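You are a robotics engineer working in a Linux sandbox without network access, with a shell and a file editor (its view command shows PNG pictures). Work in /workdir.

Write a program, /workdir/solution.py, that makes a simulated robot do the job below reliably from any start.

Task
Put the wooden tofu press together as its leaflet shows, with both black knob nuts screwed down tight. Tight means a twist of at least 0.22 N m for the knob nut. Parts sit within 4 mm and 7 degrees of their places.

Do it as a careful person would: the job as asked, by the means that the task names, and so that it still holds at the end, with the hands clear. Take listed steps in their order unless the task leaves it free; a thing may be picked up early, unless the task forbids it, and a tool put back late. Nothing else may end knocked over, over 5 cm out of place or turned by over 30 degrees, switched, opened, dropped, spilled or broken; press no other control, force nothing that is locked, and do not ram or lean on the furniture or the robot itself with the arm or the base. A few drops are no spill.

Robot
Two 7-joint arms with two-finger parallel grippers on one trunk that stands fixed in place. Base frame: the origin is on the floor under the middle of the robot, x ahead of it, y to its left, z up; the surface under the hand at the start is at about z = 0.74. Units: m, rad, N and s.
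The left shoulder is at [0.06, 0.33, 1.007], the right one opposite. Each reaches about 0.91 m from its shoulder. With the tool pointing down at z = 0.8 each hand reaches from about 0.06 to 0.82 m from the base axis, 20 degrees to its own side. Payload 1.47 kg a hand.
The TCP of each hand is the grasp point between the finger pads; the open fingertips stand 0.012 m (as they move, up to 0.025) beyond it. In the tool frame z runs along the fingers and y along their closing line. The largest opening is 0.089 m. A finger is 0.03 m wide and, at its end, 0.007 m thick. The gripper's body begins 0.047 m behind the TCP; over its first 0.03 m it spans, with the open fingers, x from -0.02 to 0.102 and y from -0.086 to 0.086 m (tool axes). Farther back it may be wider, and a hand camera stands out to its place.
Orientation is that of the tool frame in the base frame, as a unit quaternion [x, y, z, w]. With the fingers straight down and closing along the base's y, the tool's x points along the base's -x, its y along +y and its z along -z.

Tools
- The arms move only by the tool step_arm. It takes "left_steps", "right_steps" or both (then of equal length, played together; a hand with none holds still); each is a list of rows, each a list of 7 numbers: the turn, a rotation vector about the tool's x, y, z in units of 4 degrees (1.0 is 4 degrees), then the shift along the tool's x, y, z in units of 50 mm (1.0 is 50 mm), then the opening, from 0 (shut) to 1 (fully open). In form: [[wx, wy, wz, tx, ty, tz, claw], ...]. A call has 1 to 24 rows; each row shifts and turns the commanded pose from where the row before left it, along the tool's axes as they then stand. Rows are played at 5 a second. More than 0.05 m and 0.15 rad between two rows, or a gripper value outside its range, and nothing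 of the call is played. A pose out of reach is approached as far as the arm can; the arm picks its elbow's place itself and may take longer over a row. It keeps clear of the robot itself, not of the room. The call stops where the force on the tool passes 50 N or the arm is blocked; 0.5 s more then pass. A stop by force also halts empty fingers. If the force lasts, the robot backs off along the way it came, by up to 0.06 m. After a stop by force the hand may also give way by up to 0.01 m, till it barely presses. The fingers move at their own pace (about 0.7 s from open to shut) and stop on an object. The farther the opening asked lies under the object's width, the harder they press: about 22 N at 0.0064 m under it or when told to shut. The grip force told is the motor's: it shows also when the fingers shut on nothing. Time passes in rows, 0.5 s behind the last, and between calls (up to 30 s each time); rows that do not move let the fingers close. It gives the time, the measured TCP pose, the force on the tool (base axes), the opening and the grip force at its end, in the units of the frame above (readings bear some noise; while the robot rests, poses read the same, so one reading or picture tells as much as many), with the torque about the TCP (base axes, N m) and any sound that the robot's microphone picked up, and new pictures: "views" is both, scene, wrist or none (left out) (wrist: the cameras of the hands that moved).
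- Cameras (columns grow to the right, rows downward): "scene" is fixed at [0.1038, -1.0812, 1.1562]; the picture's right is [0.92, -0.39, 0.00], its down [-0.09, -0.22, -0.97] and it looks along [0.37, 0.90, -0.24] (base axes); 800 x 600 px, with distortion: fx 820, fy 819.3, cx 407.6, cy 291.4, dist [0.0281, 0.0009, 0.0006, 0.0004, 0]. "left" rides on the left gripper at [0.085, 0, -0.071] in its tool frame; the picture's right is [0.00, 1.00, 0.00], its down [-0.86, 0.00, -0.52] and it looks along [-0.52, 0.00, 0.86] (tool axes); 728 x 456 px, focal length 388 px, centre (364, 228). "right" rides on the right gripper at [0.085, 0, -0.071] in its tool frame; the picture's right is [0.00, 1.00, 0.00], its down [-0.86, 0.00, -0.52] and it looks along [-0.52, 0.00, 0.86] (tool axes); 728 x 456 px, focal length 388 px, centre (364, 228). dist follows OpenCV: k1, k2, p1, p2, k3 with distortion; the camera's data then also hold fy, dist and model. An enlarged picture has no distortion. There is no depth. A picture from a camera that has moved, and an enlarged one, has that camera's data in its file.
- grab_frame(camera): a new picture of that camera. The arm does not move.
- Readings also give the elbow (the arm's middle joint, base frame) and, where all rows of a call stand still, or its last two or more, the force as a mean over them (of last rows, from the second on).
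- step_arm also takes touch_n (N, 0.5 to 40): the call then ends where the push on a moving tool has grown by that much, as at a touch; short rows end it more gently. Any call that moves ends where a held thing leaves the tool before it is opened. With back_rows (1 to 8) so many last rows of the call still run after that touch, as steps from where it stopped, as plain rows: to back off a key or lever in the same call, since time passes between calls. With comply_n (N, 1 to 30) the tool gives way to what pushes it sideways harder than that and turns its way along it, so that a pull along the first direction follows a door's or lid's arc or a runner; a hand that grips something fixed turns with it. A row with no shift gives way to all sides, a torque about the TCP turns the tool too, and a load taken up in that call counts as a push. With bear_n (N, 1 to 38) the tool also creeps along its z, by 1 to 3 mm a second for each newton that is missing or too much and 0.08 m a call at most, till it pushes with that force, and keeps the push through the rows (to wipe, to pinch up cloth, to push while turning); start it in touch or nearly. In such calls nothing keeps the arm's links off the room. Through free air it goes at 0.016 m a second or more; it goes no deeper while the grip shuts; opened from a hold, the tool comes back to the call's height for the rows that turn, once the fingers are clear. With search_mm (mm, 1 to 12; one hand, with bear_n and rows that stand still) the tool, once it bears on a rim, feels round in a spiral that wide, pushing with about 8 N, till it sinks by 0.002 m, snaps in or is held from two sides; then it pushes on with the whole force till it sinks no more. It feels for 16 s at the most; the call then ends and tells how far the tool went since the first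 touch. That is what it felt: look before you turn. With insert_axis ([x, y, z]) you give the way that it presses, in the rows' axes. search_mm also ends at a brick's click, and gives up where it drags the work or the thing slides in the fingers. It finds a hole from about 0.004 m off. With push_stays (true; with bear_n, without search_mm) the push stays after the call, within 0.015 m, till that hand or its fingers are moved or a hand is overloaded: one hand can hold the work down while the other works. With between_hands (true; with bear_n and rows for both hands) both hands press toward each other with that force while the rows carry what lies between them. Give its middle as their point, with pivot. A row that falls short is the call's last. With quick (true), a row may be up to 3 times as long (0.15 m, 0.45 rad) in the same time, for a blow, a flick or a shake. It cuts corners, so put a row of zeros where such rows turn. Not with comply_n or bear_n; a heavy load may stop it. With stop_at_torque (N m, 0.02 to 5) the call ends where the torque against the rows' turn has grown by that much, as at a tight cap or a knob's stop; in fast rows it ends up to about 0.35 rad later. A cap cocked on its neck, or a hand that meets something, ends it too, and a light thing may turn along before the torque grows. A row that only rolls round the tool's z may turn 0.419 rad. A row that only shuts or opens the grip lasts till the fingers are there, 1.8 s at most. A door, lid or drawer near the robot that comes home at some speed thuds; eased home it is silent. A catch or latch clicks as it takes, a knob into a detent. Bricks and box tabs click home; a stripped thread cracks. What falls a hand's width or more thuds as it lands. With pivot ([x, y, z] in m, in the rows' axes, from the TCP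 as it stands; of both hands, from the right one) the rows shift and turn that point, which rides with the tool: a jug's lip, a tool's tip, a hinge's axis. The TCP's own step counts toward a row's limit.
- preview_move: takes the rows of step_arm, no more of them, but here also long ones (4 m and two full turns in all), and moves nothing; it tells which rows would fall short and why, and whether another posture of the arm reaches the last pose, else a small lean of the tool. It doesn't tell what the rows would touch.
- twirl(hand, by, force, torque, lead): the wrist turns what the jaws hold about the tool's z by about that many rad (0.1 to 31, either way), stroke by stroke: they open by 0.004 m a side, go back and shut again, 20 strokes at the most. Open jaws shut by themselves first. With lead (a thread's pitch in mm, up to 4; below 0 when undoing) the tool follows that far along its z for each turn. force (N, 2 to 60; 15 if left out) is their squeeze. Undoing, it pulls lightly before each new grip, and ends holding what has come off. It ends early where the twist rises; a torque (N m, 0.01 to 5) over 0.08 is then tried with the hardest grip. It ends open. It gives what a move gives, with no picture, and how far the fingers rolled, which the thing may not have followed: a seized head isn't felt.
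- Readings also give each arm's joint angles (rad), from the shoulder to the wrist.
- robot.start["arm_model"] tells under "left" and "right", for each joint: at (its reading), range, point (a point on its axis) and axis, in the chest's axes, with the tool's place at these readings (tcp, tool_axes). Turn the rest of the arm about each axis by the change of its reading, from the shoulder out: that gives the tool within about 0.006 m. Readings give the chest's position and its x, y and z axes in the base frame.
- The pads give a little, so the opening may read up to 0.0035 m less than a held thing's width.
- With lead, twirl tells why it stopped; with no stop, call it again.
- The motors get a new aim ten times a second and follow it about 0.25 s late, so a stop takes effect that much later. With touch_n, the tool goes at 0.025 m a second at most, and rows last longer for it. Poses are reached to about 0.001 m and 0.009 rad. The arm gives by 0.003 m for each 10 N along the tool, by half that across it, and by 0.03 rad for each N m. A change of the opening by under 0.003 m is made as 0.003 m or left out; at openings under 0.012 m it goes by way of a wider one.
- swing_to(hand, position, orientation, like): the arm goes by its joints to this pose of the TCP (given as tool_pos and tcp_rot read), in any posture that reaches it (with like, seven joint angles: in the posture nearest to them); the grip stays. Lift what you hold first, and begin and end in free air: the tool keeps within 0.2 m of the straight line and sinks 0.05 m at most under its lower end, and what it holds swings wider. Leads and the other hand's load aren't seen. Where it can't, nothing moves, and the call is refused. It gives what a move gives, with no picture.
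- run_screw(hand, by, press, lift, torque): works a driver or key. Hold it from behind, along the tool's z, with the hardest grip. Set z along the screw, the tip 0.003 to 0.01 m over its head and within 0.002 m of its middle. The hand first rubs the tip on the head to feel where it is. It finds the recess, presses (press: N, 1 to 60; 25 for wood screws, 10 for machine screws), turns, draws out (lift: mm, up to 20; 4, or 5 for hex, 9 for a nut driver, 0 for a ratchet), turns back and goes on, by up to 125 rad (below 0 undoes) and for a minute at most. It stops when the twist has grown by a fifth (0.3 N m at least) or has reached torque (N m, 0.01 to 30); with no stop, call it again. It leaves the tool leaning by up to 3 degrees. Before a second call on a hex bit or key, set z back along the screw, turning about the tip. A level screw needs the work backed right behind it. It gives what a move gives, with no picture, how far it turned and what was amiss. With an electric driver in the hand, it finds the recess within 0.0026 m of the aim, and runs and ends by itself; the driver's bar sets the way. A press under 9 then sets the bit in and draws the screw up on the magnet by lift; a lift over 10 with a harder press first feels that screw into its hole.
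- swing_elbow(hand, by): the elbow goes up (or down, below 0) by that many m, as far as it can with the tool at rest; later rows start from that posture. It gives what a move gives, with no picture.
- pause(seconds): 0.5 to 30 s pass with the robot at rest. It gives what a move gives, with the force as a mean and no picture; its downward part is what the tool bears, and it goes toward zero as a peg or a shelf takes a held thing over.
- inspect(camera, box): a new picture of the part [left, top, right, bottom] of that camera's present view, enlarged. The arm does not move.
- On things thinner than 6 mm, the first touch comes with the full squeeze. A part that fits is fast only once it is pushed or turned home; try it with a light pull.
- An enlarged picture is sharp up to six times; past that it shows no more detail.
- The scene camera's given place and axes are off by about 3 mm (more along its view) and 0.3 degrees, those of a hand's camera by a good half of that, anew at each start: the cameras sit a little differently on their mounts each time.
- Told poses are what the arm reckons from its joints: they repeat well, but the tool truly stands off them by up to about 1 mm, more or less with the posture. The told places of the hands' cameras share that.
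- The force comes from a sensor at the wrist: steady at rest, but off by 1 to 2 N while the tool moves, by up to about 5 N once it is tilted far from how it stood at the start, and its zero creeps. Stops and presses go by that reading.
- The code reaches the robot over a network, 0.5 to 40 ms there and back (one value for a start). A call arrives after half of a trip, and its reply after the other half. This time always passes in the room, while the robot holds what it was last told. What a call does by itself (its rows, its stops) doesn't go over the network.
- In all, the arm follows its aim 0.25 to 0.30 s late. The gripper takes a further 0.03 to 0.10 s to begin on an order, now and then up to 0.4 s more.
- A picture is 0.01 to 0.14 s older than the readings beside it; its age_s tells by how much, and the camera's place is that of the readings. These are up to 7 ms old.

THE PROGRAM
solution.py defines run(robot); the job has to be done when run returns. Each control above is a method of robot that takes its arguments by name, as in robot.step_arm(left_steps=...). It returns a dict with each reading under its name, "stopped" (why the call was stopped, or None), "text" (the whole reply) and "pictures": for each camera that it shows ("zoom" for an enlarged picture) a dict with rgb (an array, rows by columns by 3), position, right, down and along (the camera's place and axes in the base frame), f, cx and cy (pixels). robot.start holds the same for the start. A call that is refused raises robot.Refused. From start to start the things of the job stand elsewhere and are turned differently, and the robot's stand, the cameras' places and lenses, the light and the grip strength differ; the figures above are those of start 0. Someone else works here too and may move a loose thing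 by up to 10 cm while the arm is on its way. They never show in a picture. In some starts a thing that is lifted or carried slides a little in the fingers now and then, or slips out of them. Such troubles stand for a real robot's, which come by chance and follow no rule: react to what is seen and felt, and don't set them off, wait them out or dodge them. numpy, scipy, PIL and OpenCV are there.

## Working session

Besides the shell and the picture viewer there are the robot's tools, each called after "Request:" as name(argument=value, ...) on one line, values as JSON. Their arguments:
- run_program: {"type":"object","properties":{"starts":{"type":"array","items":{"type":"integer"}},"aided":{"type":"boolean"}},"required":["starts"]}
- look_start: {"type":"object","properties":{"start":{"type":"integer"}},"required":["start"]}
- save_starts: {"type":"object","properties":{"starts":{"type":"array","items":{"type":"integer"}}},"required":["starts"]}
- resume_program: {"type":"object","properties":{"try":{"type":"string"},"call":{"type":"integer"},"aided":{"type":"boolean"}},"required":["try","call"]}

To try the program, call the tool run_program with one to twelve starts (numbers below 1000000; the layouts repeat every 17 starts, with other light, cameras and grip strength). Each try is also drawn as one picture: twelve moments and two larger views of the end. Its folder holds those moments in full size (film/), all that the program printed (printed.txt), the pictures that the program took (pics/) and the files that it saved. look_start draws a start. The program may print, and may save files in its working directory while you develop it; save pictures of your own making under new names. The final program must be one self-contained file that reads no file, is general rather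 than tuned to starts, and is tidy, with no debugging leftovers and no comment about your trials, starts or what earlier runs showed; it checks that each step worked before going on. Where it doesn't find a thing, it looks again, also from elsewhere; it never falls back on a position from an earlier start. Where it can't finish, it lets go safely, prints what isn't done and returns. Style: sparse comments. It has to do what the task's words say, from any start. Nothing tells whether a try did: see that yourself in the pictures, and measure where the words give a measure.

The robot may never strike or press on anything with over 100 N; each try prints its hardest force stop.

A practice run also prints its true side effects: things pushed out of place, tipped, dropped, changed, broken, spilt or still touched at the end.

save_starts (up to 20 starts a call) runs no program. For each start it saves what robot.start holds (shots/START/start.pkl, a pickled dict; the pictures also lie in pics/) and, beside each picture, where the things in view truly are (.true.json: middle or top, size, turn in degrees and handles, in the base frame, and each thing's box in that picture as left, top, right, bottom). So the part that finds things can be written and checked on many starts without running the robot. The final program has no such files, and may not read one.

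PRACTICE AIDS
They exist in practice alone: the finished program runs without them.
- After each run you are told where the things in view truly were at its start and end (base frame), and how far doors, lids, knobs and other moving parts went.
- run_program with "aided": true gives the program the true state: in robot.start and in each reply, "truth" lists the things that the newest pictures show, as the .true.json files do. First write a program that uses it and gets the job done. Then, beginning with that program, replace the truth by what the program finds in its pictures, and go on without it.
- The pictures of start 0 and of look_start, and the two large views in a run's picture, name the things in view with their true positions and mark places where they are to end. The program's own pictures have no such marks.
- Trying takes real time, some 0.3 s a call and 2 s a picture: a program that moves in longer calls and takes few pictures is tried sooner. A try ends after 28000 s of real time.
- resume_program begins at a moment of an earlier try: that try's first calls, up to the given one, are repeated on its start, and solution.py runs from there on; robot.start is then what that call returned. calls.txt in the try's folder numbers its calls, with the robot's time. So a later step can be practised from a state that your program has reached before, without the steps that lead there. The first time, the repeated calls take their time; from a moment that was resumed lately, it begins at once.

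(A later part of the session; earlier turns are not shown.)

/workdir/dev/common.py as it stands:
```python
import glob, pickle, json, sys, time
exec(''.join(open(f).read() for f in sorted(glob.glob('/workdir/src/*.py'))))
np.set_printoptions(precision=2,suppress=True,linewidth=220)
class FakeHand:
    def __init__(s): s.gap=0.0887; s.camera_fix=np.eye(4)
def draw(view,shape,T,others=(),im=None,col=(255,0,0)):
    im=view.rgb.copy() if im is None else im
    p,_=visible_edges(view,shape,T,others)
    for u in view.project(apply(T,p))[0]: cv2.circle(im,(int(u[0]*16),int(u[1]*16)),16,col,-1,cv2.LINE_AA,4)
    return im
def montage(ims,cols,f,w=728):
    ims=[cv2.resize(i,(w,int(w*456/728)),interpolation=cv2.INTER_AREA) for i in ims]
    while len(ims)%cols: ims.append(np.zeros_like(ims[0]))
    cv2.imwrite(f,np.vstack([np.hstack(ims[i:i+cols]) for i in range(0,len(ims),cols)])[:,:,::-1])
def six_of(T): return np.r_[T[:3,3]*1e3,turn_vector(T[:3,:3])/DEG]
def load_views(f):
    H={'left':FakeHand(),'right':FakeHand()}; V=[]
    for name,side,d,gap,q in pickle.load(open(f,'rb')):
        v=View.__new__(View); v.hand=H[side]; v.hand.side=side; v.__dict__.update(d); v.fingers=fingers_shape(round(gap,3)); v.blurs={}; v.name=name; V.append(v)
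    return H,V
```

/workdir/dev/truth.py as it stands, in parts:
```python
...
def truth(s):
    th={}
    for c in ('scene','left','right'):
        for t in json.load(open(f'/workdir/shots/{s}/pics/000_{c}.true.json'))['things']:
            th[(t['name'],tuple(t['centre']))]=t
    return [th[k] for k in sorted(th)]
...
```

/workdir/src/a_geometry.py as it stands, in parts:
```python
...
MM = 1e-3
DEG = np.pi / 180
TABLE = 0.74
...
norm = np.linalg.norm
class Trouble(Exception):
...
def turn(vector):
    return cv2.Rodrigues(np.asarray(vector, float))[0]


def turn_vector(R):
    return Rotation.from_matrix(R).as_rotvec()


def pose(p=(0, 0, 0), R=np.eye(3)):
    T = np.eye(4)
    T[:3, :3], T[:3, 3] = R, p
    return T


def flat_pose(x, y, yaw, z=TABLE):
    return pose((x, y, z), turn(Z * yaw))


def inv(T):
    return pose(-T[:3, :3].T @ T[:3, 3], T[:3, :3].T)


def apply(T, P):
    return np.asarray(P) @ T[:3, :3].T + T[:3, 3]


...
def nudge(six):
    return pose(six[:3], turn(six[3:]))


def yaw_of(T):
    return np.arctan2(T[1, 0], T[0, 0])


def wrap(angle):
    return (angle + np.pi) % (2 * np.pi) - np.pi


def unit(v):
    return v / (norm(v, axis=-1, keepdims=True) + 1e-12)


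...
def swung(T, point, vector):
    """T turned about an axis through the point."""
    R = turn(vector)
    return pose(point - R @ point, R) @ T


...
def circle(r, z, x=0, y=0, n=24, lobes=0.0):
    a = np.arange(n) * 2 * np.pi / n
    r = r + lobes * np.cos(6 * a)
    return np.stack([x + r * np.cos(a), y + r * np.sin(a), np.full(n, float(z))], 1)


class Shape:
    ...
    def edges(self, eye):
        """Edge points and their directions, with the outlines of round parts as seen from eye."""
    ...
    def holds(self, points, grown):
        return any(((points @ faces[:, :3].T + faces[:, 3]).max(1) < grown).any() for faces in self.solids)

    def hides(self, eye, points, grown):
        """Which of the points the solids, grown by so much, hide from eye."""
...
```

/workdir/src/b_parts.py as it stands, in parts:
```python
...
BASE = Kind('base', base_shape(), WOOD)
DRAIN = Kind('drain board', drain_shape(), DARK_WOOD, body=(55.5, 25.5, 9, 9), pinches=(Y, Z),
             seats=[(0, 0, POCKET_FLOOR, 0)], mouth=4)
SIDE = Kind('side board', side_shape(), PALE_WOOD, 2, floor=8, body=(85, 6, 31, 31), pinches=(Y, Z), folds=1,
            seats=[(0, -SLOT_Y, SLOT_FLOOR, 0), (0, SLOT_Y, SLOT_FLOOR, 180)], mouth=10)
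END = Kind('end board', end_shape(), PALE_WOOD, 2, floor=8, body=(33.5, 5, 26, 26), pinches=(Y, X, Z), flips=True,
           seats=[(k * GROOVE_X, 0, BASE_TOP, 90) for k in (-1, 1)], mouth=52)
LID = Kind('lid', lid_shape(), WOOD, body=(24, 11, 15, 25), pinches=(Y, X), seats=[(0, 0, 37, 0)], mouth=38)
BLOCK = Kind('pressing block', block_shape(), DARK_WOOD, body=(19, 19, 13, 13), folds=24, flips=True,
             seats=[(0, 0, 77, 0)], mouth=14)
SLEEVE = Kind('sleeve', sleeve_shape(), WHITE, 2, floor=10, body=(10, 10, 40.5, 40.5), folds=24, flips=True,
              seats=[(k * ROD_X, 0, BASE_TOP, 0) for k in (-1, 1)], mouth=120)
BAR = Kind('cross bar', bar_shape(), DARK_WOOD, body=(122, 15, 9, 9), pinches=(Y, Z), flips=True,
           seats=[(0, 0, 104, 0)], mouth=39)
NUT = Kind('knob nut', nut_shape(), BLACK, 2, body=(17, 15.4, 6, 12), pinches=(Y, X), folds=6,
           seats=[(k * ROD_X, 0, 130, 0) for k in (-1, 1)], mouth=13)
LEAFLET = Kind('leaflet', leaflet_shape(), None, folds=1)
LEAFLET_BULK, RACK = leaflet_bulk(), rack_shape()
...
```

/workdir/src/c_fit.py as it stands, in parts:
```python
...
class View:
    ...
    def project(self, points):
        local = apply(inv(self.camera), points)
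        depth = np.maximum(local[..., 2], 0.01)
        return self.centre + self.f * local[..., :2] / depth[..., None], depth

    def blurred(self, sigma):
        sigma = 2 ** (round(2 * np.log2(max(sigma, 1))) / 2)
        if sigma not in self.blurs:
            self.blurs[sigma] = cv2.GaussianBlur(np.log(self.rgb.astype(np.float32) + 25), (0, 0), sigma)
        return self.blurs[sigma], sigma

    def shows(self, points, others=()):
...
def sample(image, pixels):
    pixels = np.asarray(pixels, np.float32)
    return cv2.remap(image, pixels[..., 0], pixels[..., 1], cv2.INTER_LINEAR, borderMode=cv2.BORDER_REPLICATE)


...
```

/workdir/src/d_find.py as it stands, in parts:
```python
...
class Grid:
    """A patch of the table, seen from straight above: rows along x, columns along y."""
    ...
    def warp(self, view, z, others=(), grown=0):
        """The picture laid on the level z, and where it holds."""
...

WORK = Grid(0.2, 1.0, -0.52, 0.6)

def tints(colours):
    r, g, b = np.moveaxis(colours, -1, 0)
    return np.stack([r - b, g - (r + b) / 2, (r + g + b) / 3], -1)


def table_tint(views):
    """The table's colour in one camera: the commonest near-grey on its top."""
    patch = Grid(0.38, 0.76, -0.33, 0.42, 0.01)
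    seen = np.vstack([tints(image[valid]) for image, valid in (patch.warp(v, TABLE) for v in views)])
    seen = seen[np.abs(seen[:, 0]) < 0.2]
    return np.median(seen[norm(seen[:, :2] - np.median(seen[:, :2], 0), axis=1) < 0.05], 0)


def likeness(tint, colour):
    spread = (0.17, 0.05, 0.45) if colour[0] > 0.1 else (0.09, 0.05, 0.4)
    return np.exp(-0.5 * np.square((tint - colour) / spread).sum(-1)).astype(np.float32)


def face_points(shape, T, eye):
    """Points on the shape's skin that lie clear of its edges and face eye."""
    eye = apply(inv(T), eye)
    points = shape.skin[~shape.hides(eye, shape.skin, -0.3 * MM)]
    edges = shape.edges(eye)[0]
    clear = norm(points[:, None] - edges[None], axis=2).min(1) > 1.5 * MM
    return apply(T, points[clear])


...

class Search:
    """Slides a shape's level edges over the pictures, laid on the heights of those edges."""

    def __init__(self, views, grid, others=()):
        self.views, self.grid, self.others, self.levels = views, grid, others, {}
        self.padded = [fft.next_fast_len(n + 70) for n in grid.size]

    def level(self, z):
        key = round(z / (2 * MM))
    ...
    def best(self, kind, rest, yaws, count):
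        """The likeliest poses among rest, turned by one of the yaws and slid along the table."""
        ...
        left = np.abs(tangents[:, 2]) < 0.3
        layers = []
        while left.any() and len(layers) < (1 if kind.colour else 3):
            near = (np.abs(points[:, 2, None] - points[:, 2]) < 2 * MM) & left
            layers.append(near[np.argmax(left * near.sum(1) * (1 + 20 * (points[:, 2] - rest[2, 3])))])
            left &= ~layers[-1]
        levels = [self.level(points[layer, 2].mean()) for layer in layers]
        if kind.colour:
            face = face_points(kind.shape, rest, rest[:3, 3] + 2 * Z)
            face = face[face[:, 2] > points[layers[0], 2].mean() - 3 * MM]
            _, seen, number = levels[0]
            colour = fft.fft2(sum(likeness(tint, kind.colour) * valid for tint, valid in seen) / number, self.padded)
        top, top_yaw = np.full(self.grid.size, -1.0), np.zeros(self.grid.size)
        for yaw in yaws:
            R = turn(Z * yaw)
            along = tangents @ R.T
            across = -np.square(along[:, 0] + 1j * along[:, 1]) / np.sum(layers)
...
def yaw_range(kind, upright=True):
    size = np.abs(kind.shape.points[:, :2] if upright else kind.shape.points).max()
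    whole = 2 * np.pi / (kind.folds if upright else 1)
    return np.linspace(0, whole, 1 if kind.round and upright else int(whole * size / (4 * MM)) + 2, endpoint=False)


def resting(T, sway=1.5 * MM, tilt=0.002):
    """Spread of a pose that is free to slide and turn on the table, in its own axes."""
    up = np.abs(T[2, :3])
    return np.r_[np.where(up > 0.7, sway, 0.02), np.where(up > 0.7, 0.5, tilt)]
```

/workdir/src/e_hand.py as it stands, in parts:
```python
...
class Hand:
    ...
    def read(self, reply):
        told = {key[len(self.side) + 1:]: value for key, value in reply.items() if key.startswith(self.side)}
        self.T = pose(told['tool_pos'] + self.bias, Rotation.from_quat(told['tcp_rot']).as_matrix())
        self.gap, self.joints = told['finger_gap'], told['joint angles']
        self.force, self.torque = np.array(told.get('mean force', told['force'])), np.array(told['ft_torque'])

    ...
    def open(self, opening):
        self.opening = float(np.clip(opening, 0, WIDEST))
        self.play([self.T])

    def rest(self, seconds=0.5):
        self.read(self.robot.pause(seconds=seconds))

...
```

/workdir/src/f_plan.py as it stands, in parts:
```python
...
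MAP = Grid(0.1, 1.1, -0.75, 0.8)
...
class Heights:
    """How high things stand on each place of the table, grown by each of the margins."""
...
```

View /workdir/dev/m.png

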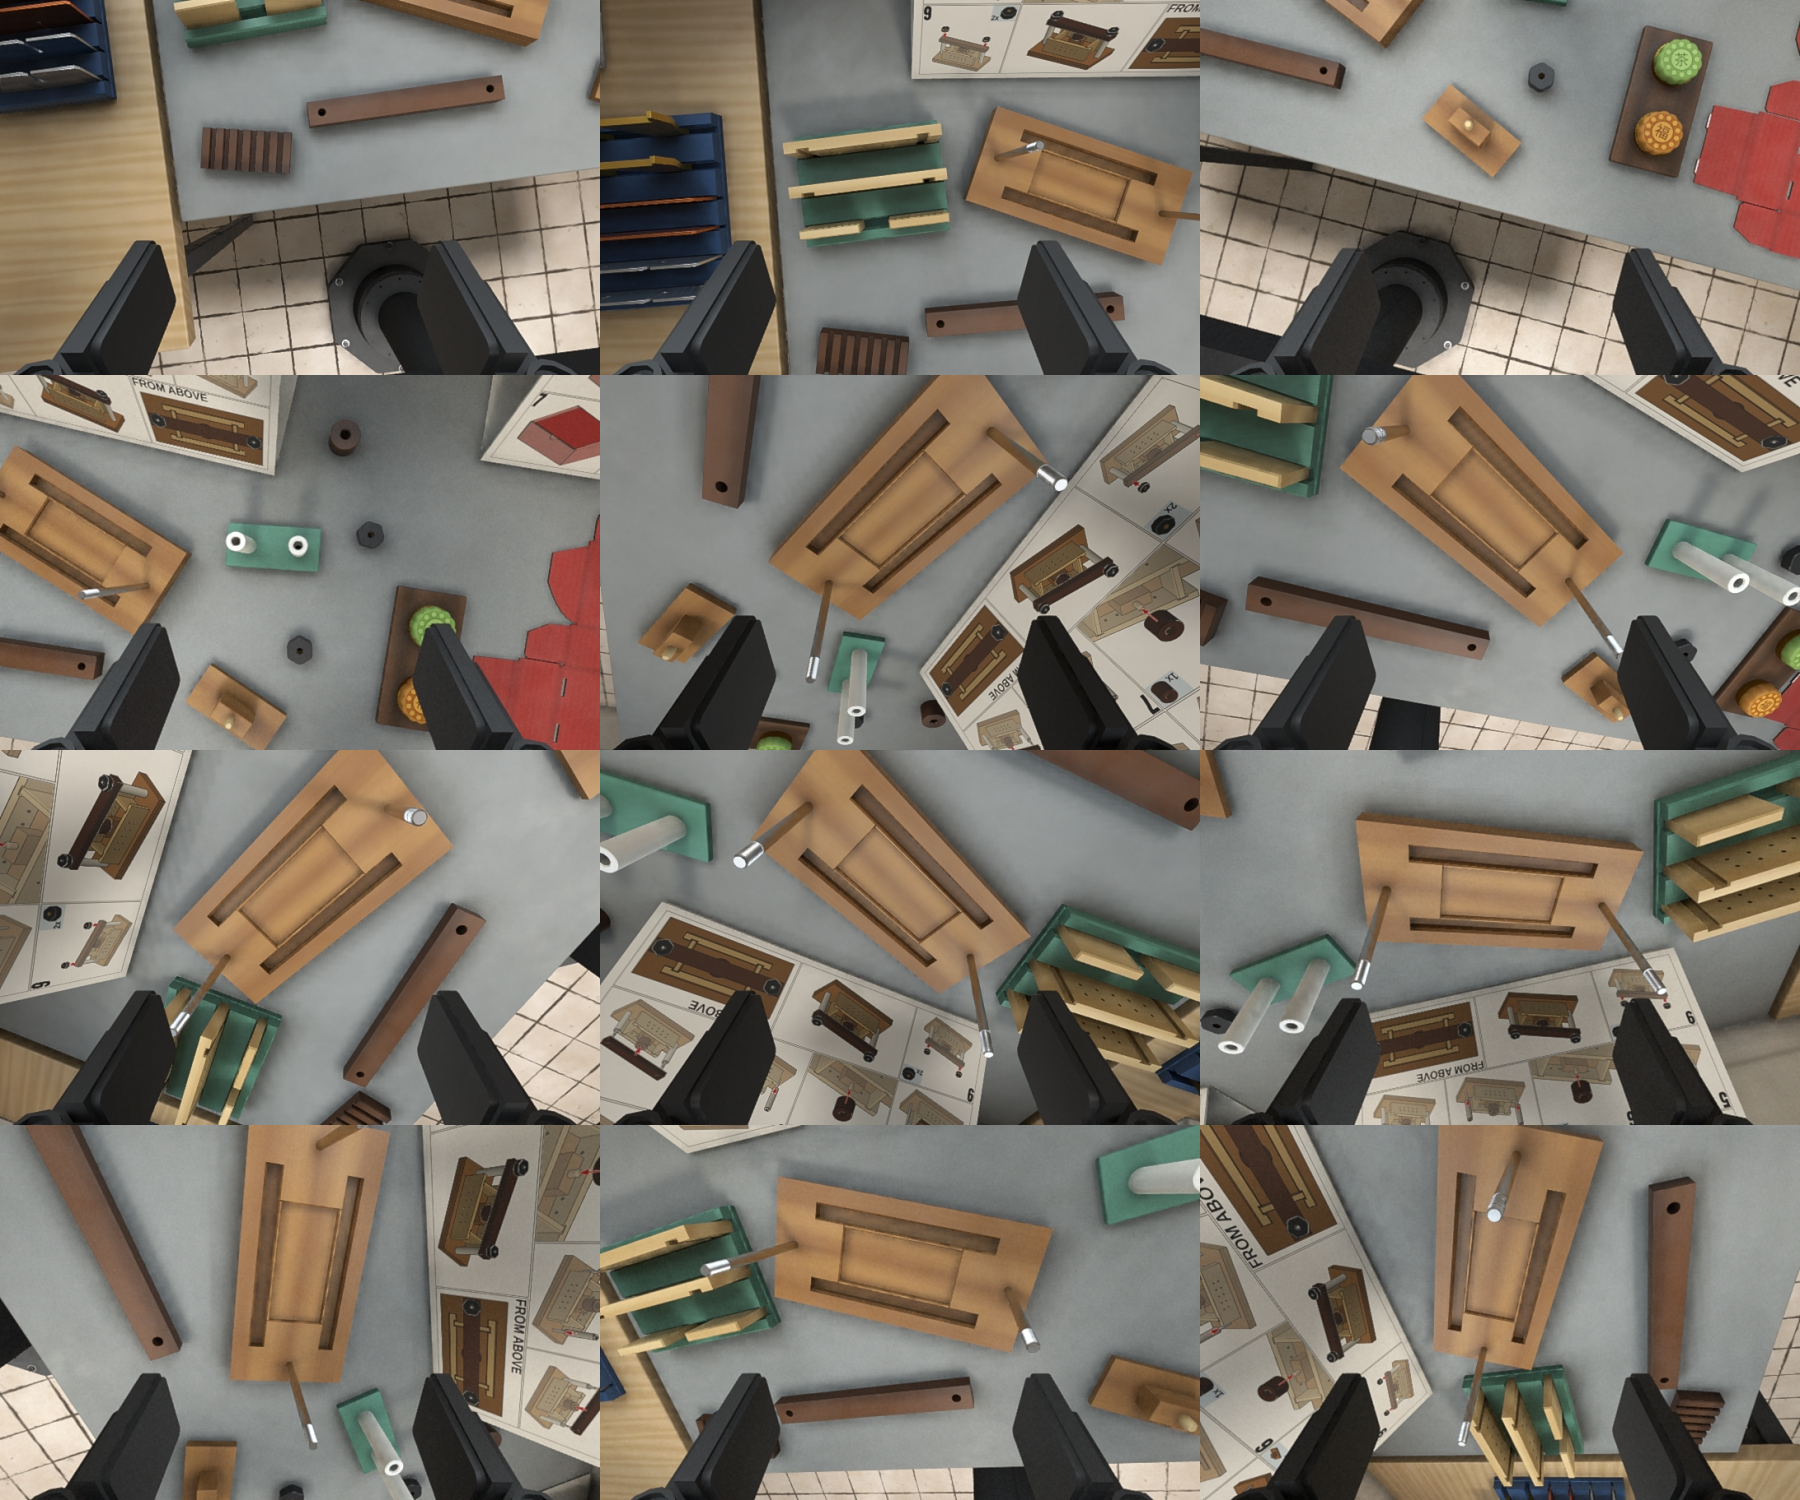

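```bash
cd /workdir && python3 - <<'EOF'
p='/workdir/src/d_find.py'; s=open(p).read()
a=s.index('def face_points'); b=s.index('class Search')
s=s[:a]+'''def top_points(shape, T):
    """Points on the shape's upper skin that lie clear of its edges."""
    eye = apply(inv(T), T[:3, 3] + 2 * Z)
    points = shape.skin[~shape.hides(eye, shape.skin + 0.5 * MM * unit(eye), 0.2 * MM)]
    clear = norm(points[:, None] - shape.edges(eye)[0][None], axis=2).min(1) > 1.2 * MM
    return apply(T, points[clear])


def colour_match(kind, T, views, others):
    found, top = [0.0], top_points(kind.shape, T)
    for view in views:
        points = top[view.shows(top, [(kind.shape, T), *others])]
        if len(points) > 0.3 * len(top):
            tint = tints(sample(view.blurred(1)[0], view.project(points)[0][None])[0]) - view.hand.table_tint
            found.append(likeness(tint, kind.colour).mean())
    return float(np.mean(sorted(found)[len(found) // 2:]))


'''+s[b:]
s=s.replace("face = face_points(kind.shape, rest, rest[:3, 3] + 2 * Z)","face = top_points(kind.shape, rest)")
s=s.replace("WORK = Grid(0.2, 1.0, -0.52, 0.6)","WORK = Grid(0.24, 1.0, -0.54, 0.62)")
open(p,'w').write(s)
EOF
cat > src/g_scene.py <<'EOF'

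# ---------------------------------------------------------------- what stands where

FREE = (0.02, 0.02, 0.01, 0.03, 0.03, 0.3)


class Thing:
    def __init__(self, kind, T):
        self.kind, self.T, self.seat = kind, T, None

    @property
    def middle(self):
        return apply(self.T, self.kind.middle)


def calibrate(hand, views, base):
    """Finds how the camera sits on the hand from pictures of the base taken all round."""
    for _ in range(2):
        fits = [(view, fit(BASE.shape, base, [view], loose=FREE)) for view in views]
        seen = [(view.tool, inv(view.tool @ hand.camera_fix) @ f.T) for view, f in fits if f.score > 0.6]
        if len(seen) < 3:
            raise Trouble('the base is not clear in the pictures')

        def misfit(x):
            errors = [inv(base @ flat_pose(*x[6:], 0)) @ tool @ nudge(x[:6]) @ T for tool, T in seen]
            errors = [np.r_[E[:3, 3] / (0.35 * MM), turn_vector(E[:3, :3]) / (0.08 * DEG)] for E in errors]
            return np.concatenate([*errors, x[:3] / (2 * MM), x[3:6] / 0.003])

        x = least_squares(misfit, np.zeros(9), x_scale=MM).x
        hand.camera_fix, base = nudge(x[:6]), base @ flat_pose(*x[6:], 0)
    return base


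def settled(T, rest):
    """T, level and at the height of rest."""
    spin = turn_vector(T[:3, :3] @ rest[:3, :3].T)[2]
    spin += turn_vector(T[:3, :3] @ (turn(Z * spin) @ rest[:3, :3]).T)[2]
    return pose((*T[:2, 3], rest[2, 3]), turn(Z * spin) @ rest[:3, :3])


class Scene:
    def __init__(self):
        self.things, self.base, self.leaflet = [], None, None
        self.clutter = np.zeros(MAP.size, np.uint8)

    def of(self, kind):
        return [thing for thing in self.things if thing.kind is kind]

    def shapes(self, *without):
        return [(thing.kind.shape, thing.T) for thing in self.things if thing not in without]

    def bulk(self, *without):
        return self.shapes(*without) + ([] if self.leaflet is None else [(LEAFLET_BULK, self.leaflet)])

    def heights(self, *without):
        return Heights(self.bulk(*without), self.clutter)

    def occluders(self, kind, T, *without):
        near = [(shape, S) for shape, S in self.shapes(*without) if norm(S[:2, 3] - T[:2, 3]) < 0.3]
        racked = kind in (SIDE, END) and abs(T[2, 3] - TABLE - kind.floor) < 3 * MM
        return near + [(RACK, T)] * int(racked)

    def fit(self, thing, views, T=None, **options):
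        T = thing.T if T is None else T
        options.setdefault('loose', resting(T))
        return fit(thing.kind.shape, T, views, self.occluders(thing.kind, T, thing), **options)

    def move_base(self, T):
        T = flat_pose(*T[:2, 3], yaw_of(T))
        change = T @ inv(self.base.T)
        for thing in self.things:
            if thing is self.base or thing.seat is not None:
                thing.T = change @ thing.T

    def candidates(self, kind, search, rest, count):
        """Merits and poses of the places where the pictures may show such a part."""
        found, thing = [], Thing(kind, rest)
        for _, T in search.best(kind, rest, yaw_range(kind, rest[2, 2] > 0.99), count):
            for guess in (T, swung(T, apply(T, kind.middle), Z * np.pi))[:1 + (kind is SIDE)]:
                f = self.fit(thing, search.views, guess)
                skin = apply(f.T, kind.shape.skin)
                if f.seen > 40 and not any(shape.holds(apply(inv(S), skin), -3 * MM) for shape, S in self.shapes()):
                    colour = colour_match(kind, f.T, search.views, self.occluders(kind, f.T))
                    found.append((f.score - 0.5 * max(0.5 - colour, 0), settled(f.T, rest), f.score, colour))
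        return found

    def find_leaflet(self, views):
        behind = apply(self.base.T, BASE.shape.skin)[:, 0].max()
        search = Search(views, Grid(behind - 0.04, behind + 0.2, -0.35, 0.45), self.shapes())
        guesses = search.best(LEAFLET, pose(TABLE * Z), np.arange(-110, -69, 1) * DEG, 5)
        fits = [fit(LEAFLET.shape, T, views, self.shapes(), resting(T)) for _, T in guesses]
        return fits

    def find_clutter(self, views):
        """Marks where the table bears coloured things that are not parts of the press."""
        odd, seen = 0, 0
        for view in views:
            image, valid = MAP.warp(view, TABLE + 0.012, self.bulk(), 5)
            tint = tints(image) - view.hand.table_tint
            odd, seen = odd + (valid & ((np.abs(tint[..., 0]) > 0.2) | (np.abs(tint[..., 1]) > 0.09))), seen + valid
        clutter = cv2.morphologyEx((odd > 0.6 * seen).astype(np.uint8), cv2.MORPH_OPEN, np.ones((3, 3)))
        self.clutter = cv2.dilate(cv2.morphologyEx(clutter, cv2.MORPH_CLOSE, np.ones((13, 13))), np.ones((5, 5)))

EOF
cat > dev/det2.py <<'EOF'
exec(open('/workdir/dev/common.py').read())
import re
sys.path.insert(0,'/workdir/dev'); from truth import truth
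key={'tofu press base':BASE,'ribbed drain board':DRAIN,'grooved side board':SIDE,'end board':END,'pressing lid':LID,'round pressing block':BLOCK,'stop sleeve':SLEEVE,'cross bar':BAR,'knob nut':NUT}
ims=[]
for d in sys.argv[1:]:
    t0=time.time(); s=int(re.search(r'start(\d+)',d)[1]); tr=[(key[t['name']],np.array(t['centre']),t['yaw']) for t in truth(s%17) if t['name'] in key]
    H,V=load_views(d+'/views.pkl'); sc=Scene(); wide=[v for v in V if v.name=='wide']
    for h in H.values(): h.table_tint=table_tint([v for v in wide if v.hand is h])
    c=sc.candidates(BASE,Search(wide,WORK),pose(TABLE*Z),3); B=max(c,key=lambda f:f[0])[1]
    print(d)
    for h in H.values():
        B=calibrate(h,[v for v in V if v.hand is h and v.name=='cal'],B); print('  fix',six_of(h.camera_fix),'base',six_of(B)[[0,1,5]],[(c*1e3,y) for k,c,y in tr if k is BASE])
    sc.base=Thing(BASE,B); sc.things.append(sc.base)
    fs=sc.find_leaflet(V); print('  leaflet',[(round(f.score,2),f.seen,six_of(f.T)[[0,1,5]].round().tolist()) for f in fs]); sc.leaflet=max(fs,key=lambda f:f.score).T
    for kind in (BAR,SIDE,LID,DRAIN,END,SLEEVE,BLOCK,NUT):
        c=sorted(sc.candidates(kind,Search(V,WORK,sc.bulk()),pose((TABLE+kind.floor)*Z),kind.count+3),key=lambda f:-f[0]); o=[]
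        for m,T,fs,col in c:
            e,y=min((norm(p[:2]-T[:2,3]),y) for k,p,y in tr if k is kind); ok=e<.006 and (kind is not SIDE or abs(wrap(yaw_of(T)-y*DEG))>3)
            o.append(f"{'OK%.1f'%(e*1e3) if ok else '--'} {fs:.2f}/{col:.2f}")
            if ok and len(sc.of(kind))<kind.count and all(norm(t.T[:2,3]-T[:2,3])>.01 for t in sc.of(kind)): sc.things.append(Thing(kind,T))
        print(f'  {kind.name:15s}',' | '.join(o))
    sc.find_clutter(V); print('  t',time.time()-t0)
    Hh=sc.heights(); im=cv2.applyColorMap(((Hh.grown[...,0]-TABLE)*1500).clip(0,255).astype(np.uint8),cv2.COLORMAP_JET); im[(sc.clutter>0)&(Hh.grown[...,0]<TABLE+.005)]=200; ims.append(im[::-1,::-1][50:450,60:700])
while len(ims)%3: ims.append(ims[0]*0)
cv2.imwrite('/workdir/dev/m.png',np.vstack([np.hstack(ims[i:i+3]) for i in range(0,len(ims),3)]))
EOF
python3 dev/det2.py runs/007_start7 runs/008_*
```

```text
runs/007_start7
  fix [-2.11  1.09  3.77 -0.    0.01 -0.02] base [702.93  56.66  66.94] [(array([703.,  58., 811.]), -113.0)]
  fix [ 3.42  1.84 -0.41  0.22  0.09  0.35] base [704.91  56.39  66.74] [(array([703.,  58., 811.]), -113.0)]
  leaflet [(0.63, 2523, [843.0, 35.0, -93.0]), (0.55, 2276, [836.0, -65.0, -93.0]), (0.21, 3092, [814.0, 60.0, -109.0]), (0.33, 2312, [881.0, 124.0, -110.0]), (0.33, 1978, [772.0, 242.0, -89.0])]
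  cross bar       OK1.0 0.69/0.90 | -- 0.38/0.45 | -- 0.34/0.52 | -- 0.36/0.25
  side board      OK3.2 0.73/0.89 | -- 0.67/0.87 | OK4.3 0.65/0.88 | -- 0.63/0.83 | -- 0.58/0.84 | -- 0.54/0.80 | -- 0.53/0.88 | -- 0.52/0.79 | -- 0.48/0.81 | -- 0.47/0.80
  lid             OK2.1 0.67/0.59 | -- 0.61/0.47 | -- 0.59/0.53 | -- 0.63/0.24
  drain board     OK0.9 0.87/0.73 | -- 0.79/0.63 | -- 0.73/0.52 | -- 0.70/0.63
  end board       OK1.3 0.65/0.94 | OK3.1 0.56/0.79 | -- 0.48/0.31 | -- 0.49/0.27 | -- 0.40/0.31
  sleeve          OK0.9 0.70/0.74 | OK1.2 0.68/0.75 | -- 0.26/0.76 | -- 0.23/0.88 | -- 0.23/0.76
  pressing block  OK3.1 0.80/0.56 | -- 0.53/0.56 | -- 0.41/0.69 | -- 0.57/0.10
  knob nut        OK2.0 0.75/0.87 | OK2.5 0.71/0.75 | -- 0.57/0.72 | -- 0.52/0.77 | -- 0.44/0.76
  t 16.978111505508423
runs/008_start10
  fix [-0.81 -2.25  3.12  0.08  0.13 -0.08] base [698.31 151.04   1.81] [(array([696., 151., 811.]), 2.0)]
  fix [ 1.64 -0.47 -0.22  0.02  0.18  0.17] base [696.52 151.83   1.59] [(array([696., 151., 811.]), 2.0)]
  leaflet [(0.61, 2263, [874.0, 136.0, -88.0]), (0.54, 2054, [878.0, 33.0, -88.0]), (0.51, 2271, [871.0, 239.0, -89.0]), (0.39, 2150, [859.0, 37.0, -94.0]), (0.29, 2526, [839.0, 168.0, -110.0])]
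  cross bar       OK0.9 0.65/0.84 | -- 0.38/0.63 | -- 0.42/0.35 | -- 0.36/0.35
  side board      OK1.8 0.81/0.76 | OK1.7 0.78/0.60 | -- 0.74/0.69 | -- 0.73/0.59 | -- 0.68/0.57 | -- 0.63/0.65 | -- 0.62/0.57 | -- 0.60/0.70 | -- 0.59/0.53 | -- 0.56/0.54
  lid             OK1.2 0.78/0.57 | -- 0.57/0.52 | -- 0.55/0.51 | -- 0.54/0.50
  drain board     OK3.3 0.75/0.60 | -- 0.73/0.53 | -- 0.62/0.50 | -- 0.59/0.41
  end board       -- 0.77/0.50 | OK1.8 0.70/0.93 | OK1.8 0.68/0.68 | -- 0.60/0.48 | -- 0.66/0.24
  sleeve          OK0.4 0.62/0.76 | -- 0.61/0.76 | OK0.5 0.50/0.48 | -- 0.29/0.85 | -- 0.18/0.97
  pressing block  OK0.8 0.64/0.72 | -- 0.60/0.61 | -- 0.43/0.70 | -- 0.53/0.08
  knob nut        OK1.1 0.77/0.81 | OK2.8 0.59/0.77 | -- 0.49/0.93 | -- 0.48/0.93 | -- 0.46/0.96
  t 16.728688955307007
runs/008_start11
  fix [-0.5  -0.78  2.92 -0.08  0.05 -0.01] base [522.37 144.93  97.49] [(array([522., 146., 811.]), 98.0)]
  fix [ 0.1   1.6   1.27  0.04 -0.15 -0.15] base [521.78 146.2   97.59] [(array([522., 146., 811.]), 98.0)]
  leaflet [(0.55, 2479, [697.0, 169.0, -87.0]), (0.52, 2451, [698.0, 148.0, -87.0]), (0.56, 2413, [695.0, 208.0, -87.0]), (0.46, 2348, [700.0, 116.0, -87.0]), (0.52, 2371, [693.0, 248.0, -87.0])]
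  cross bar       OK0.8 0.85/0.78 | -- 0.36/0.60 | -- 0.40/0.39 | -- 0.37/0.22
  side board      OK1.4 0.74/0.90 | -- 0.71/0.87 | OK1.0 0.70/0.88 | -- 0.66/0.86 | -- 0.60/0.80 | -- 0.59/0.84 | -- 0.58/0.80 | -- 0.56/0.85 | -- 0.55/0.80 | -- 0.51/0.82
  lid             OK0.2 0.86/0.63 | -- 0.55/0.59 | -- 0.55/0.51 | -- 0.49/0.58
  drain board     OK1.2 0.81/0.77 | -- 0.75/0.67 | -- 0.70/0.67 | -- 0.68/0.59
  end board       OK0.7 0.73/0.82 | OK0.7 0.67/0.93 | -- 0.56/0.65 | -- 0.52/0.68 | -- 0.50/0.69
  sleeve          OK0.5 0.84/0.61 | OK0.6 0.84/0.70 | -- 0.39/0.78 | -- 0.36/0.88 | -- 0.32/0.94
  pressing block  OK0.3 0.70/0.65 | -- 0.56/0.68 | -- 0.47/0.90 | -- 0.55/0.09
  knob nut        OK1.2 0.75/0.69 | OK1.6 0.75/0.92 | -- 0.32/0.86 | -- 0.30/0.82 | -- 0.29/0.86
  t 17.893893003463745
runs/008_start14
  fix [ 0.05 -0.31  1.16 -0.17 -0.08  0.18] base [643.13 -77.25   4.44] [(array([642., -77., 811.]), -176.0)]
  fix [-0.11  1.94  0.35 -0.1  -0.05  0.01] base [641.58 -75.96   4.44] [(array([642., -77., 811.]), -176.0)]
  leaflet [(0.66, 2073, [820.0, 22.0, -88.0]), (0.42, 1725, [815.0, 141.0, -89.0]), (0.28, 2095, [791.0, 39.0, -104.0]), (0.34, 1820, [843.0, 87.0, -103.0]), (0.17, 2318, [740.0, 36.0, -93.0])]
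  cross bar       OK0.8 0.73/0.80 | -- 0.35/0.40 | -- 0.38/0.34 | -- 0.35/0.37
  side board      OK0.5 0.75/0.84 | -- 0.69/0.81 | OK0.6 0.63/0.78 | -- 0.60/0.77 | -- 0.54/0.74 | -- 0.51/0.69 | -- 0.50/0.69 | -- 0.49/0.76 | -- 0.46/0.94 | -- 0.45/0.94
  lid             OK1.1 0.80/0.51 | -- 0.76/0.41 | -- 0.59/0.64 | -- 0.58/0.63
  drain board     OK1.5 0.91/0.78 | -- 0.83/0.66 | -- 0.73/0.65 | -- 0.56/0.53
  end board       OK2.1 0.81/0.86 | OK1.5 0.76/0.68 | -- 0.69/0.55 | -- 0.63/0.35 | -- 0.59/0.36
  sleeve          OK1.3 0.81/0.61 | OK1.5 0.76/0.50 | -- 0.48/0.87 | -- 0.47/0.88 | -- 0.20/0.92
  pressing block  OK1.2 0.67/0.82 | -- 0.52/0.66 | -- 0.51/0.69 | -- 0.40/0.77
  knob nut        OK1.6 0.72/0.81 | OK1.2 0.68/0.88 | -- 0.56/0.86 | -- 0.45/0.87 | -- 0.45/0.93
  t 16.469003915786743
runs/008_start4
  fix [-1.36 -1.06  1.69  0.1   0.01  0.05] base [669.52  67.46  93.12] [(array([671.,  68., 811.]), -87.0)]
  fix [-1.9   1.64  1.99 -0.19 -0.13  0.14] base [670.62  66.98  93.23] [(array([671.,  68., 811.]), -87.0)]
  leaflet [(0.56, 2708, [796.0, 36.0, -89.0]), (0.4, 2425, [784.0, -64.0, -94.0]), (0.26, 3146, [770.0, 61.0, -104.0]), (0.28, 2757, [732.0, 40.0, -88.0]), (0.26, 2926, [736.0, -4.0, -90.0])]
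  cross bar       OK2.0 0.68/0.86 | -- 0.33/0.28 | -- 0.26/0.27 | -- 0.28/0.21
  side board      OK0.8 0.77/0.75 | OK0.6 0.72/0.79 | -- 0.66/0.74 | -- 0.62/0.76 | -- 0.59/0.70 | -- 0.58/0.70 | -- 0.56/0.65 | -- 0.55/0.66 | -- 0.54/0.67 | -- 0.52/0.70
  lid             OK0.4 0.83/0.52 | -- 0.64/0.54 | -- 0.61/0.55 | -- 0.60/0.52
  drain board     OK1.8 0.79/0.59 | -- 0.73/0.56 | -- 0.66/0.51 | -- 0.57/0.41
  end board       OK0.7 0.79/0.74 | OK0.7 0.74/0.88 | -- 0.68/0.67 | -- 0.69/0.25 | -- 0.50/0.18
  sleeve          OK2.4 0.68/0.64 | OK1.5 0.58/0.48 | -- 0.39/0.87 | -- 0.34/0.79 | -- 0.13/0.84
  pressing block  OK1.4 0.72/0.77 | -- 0.62/0.64 | -- 0.45/0.70 | -- 0.40/0.78
  knob nut        OK0.3 0.59/0.84 | OK1.5 0.58/0.75 | -- 0.49/0.81 | -- 0.48/0.92 | -- 0.38/0.89
  t 18.473522663116455
```

View /workdir/dev/m.png

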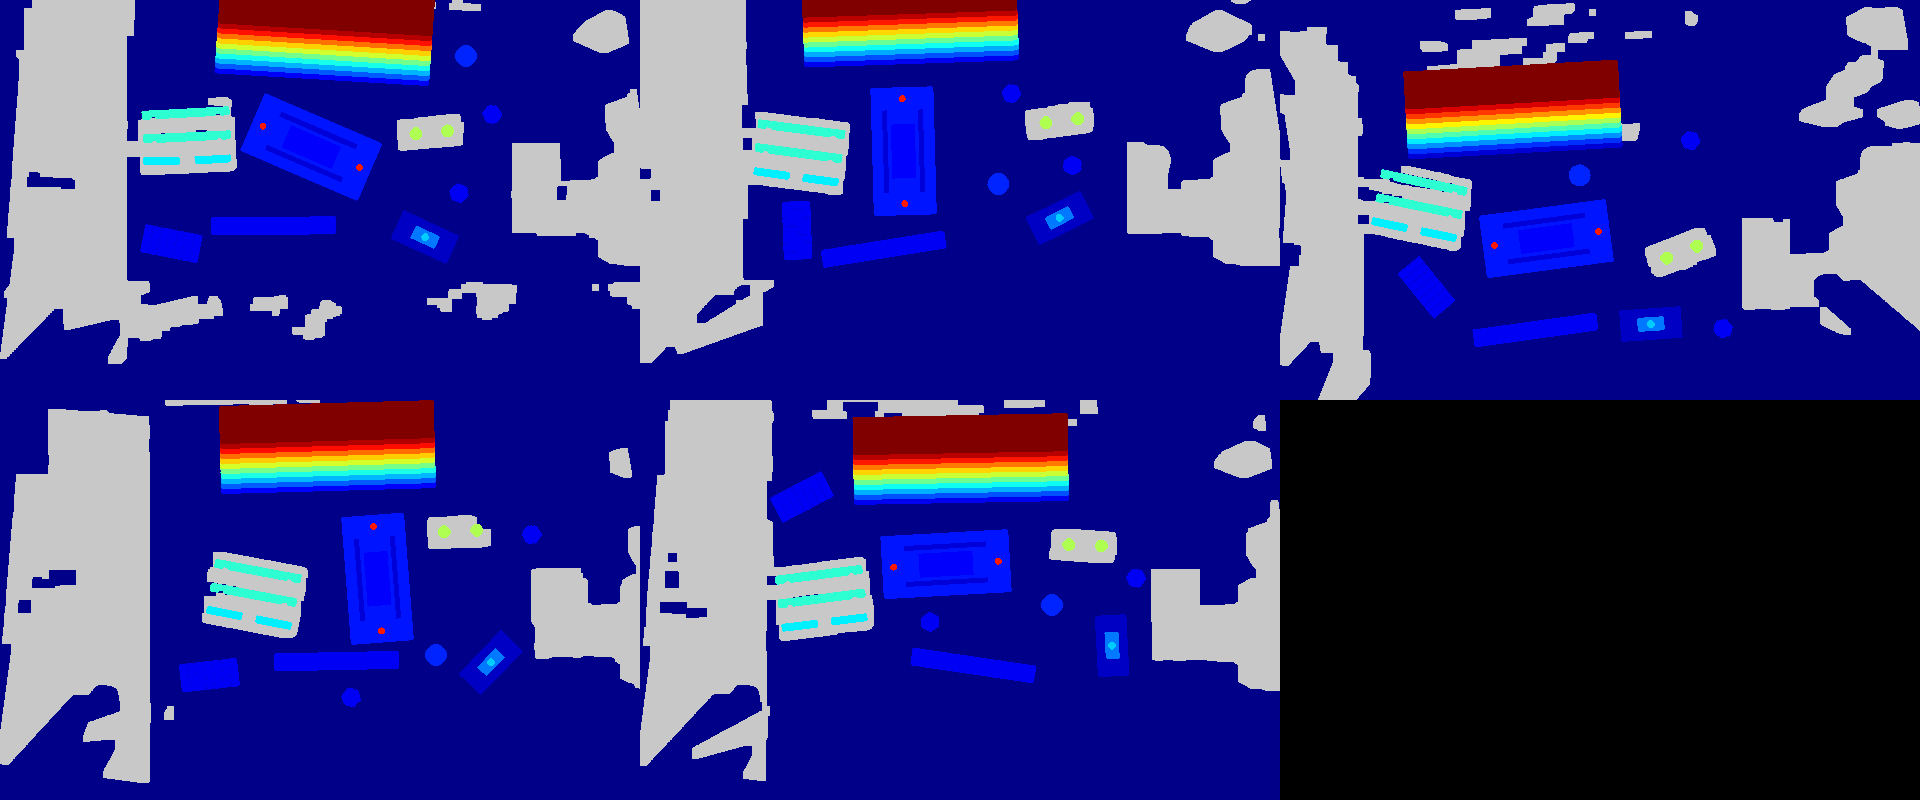

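```bash
cd /workdir && python3 - <<'EOF'
exec(open('/workdir/dev/common.py').read())
ims=[]
for d,p in (('008_start11',(698,148,-87)),('007_start7',(843,35,-93)),('008_start14',(820,22,-88))):
    H,V=load_views(f'/workdir/runs/{d}/views.pkl')
    T=flat_pose(p[0]*MM,p[1]*MM,p[2]*DEG)
    up=np.array([0,np.sin(32.5*DEG),np.cos(32.5*DEG)])
    a,b=np.meshgrid(np.arange(-260,260,.8),np.arange(260,-20,-.8))
    P=apply(T,(a[...,None]*X+b[...,None]*up)*MM)
    for i in (1,3,7):
        v=V[i]; im=cv2.remap(v.rgb,*np.moveaxis(v.project(P)[0].astype(np.float32),-1,0),cv2.INTER_LINEAR)
        for q in LEAFLET.shape.points/MM: cv2.circle(im,(int((q[0]+260)/.8),int((260-q@up)/.8)),1,(255,0,0),-1)
        ims.append(im)
cv2.imwrite('/workdir/dev/m.png',np.vstack([np.hstack(ims[i:i+3]) for i in range(0,9,3)])[:,:,::-1])
EOF
```

```text
(no output)
```

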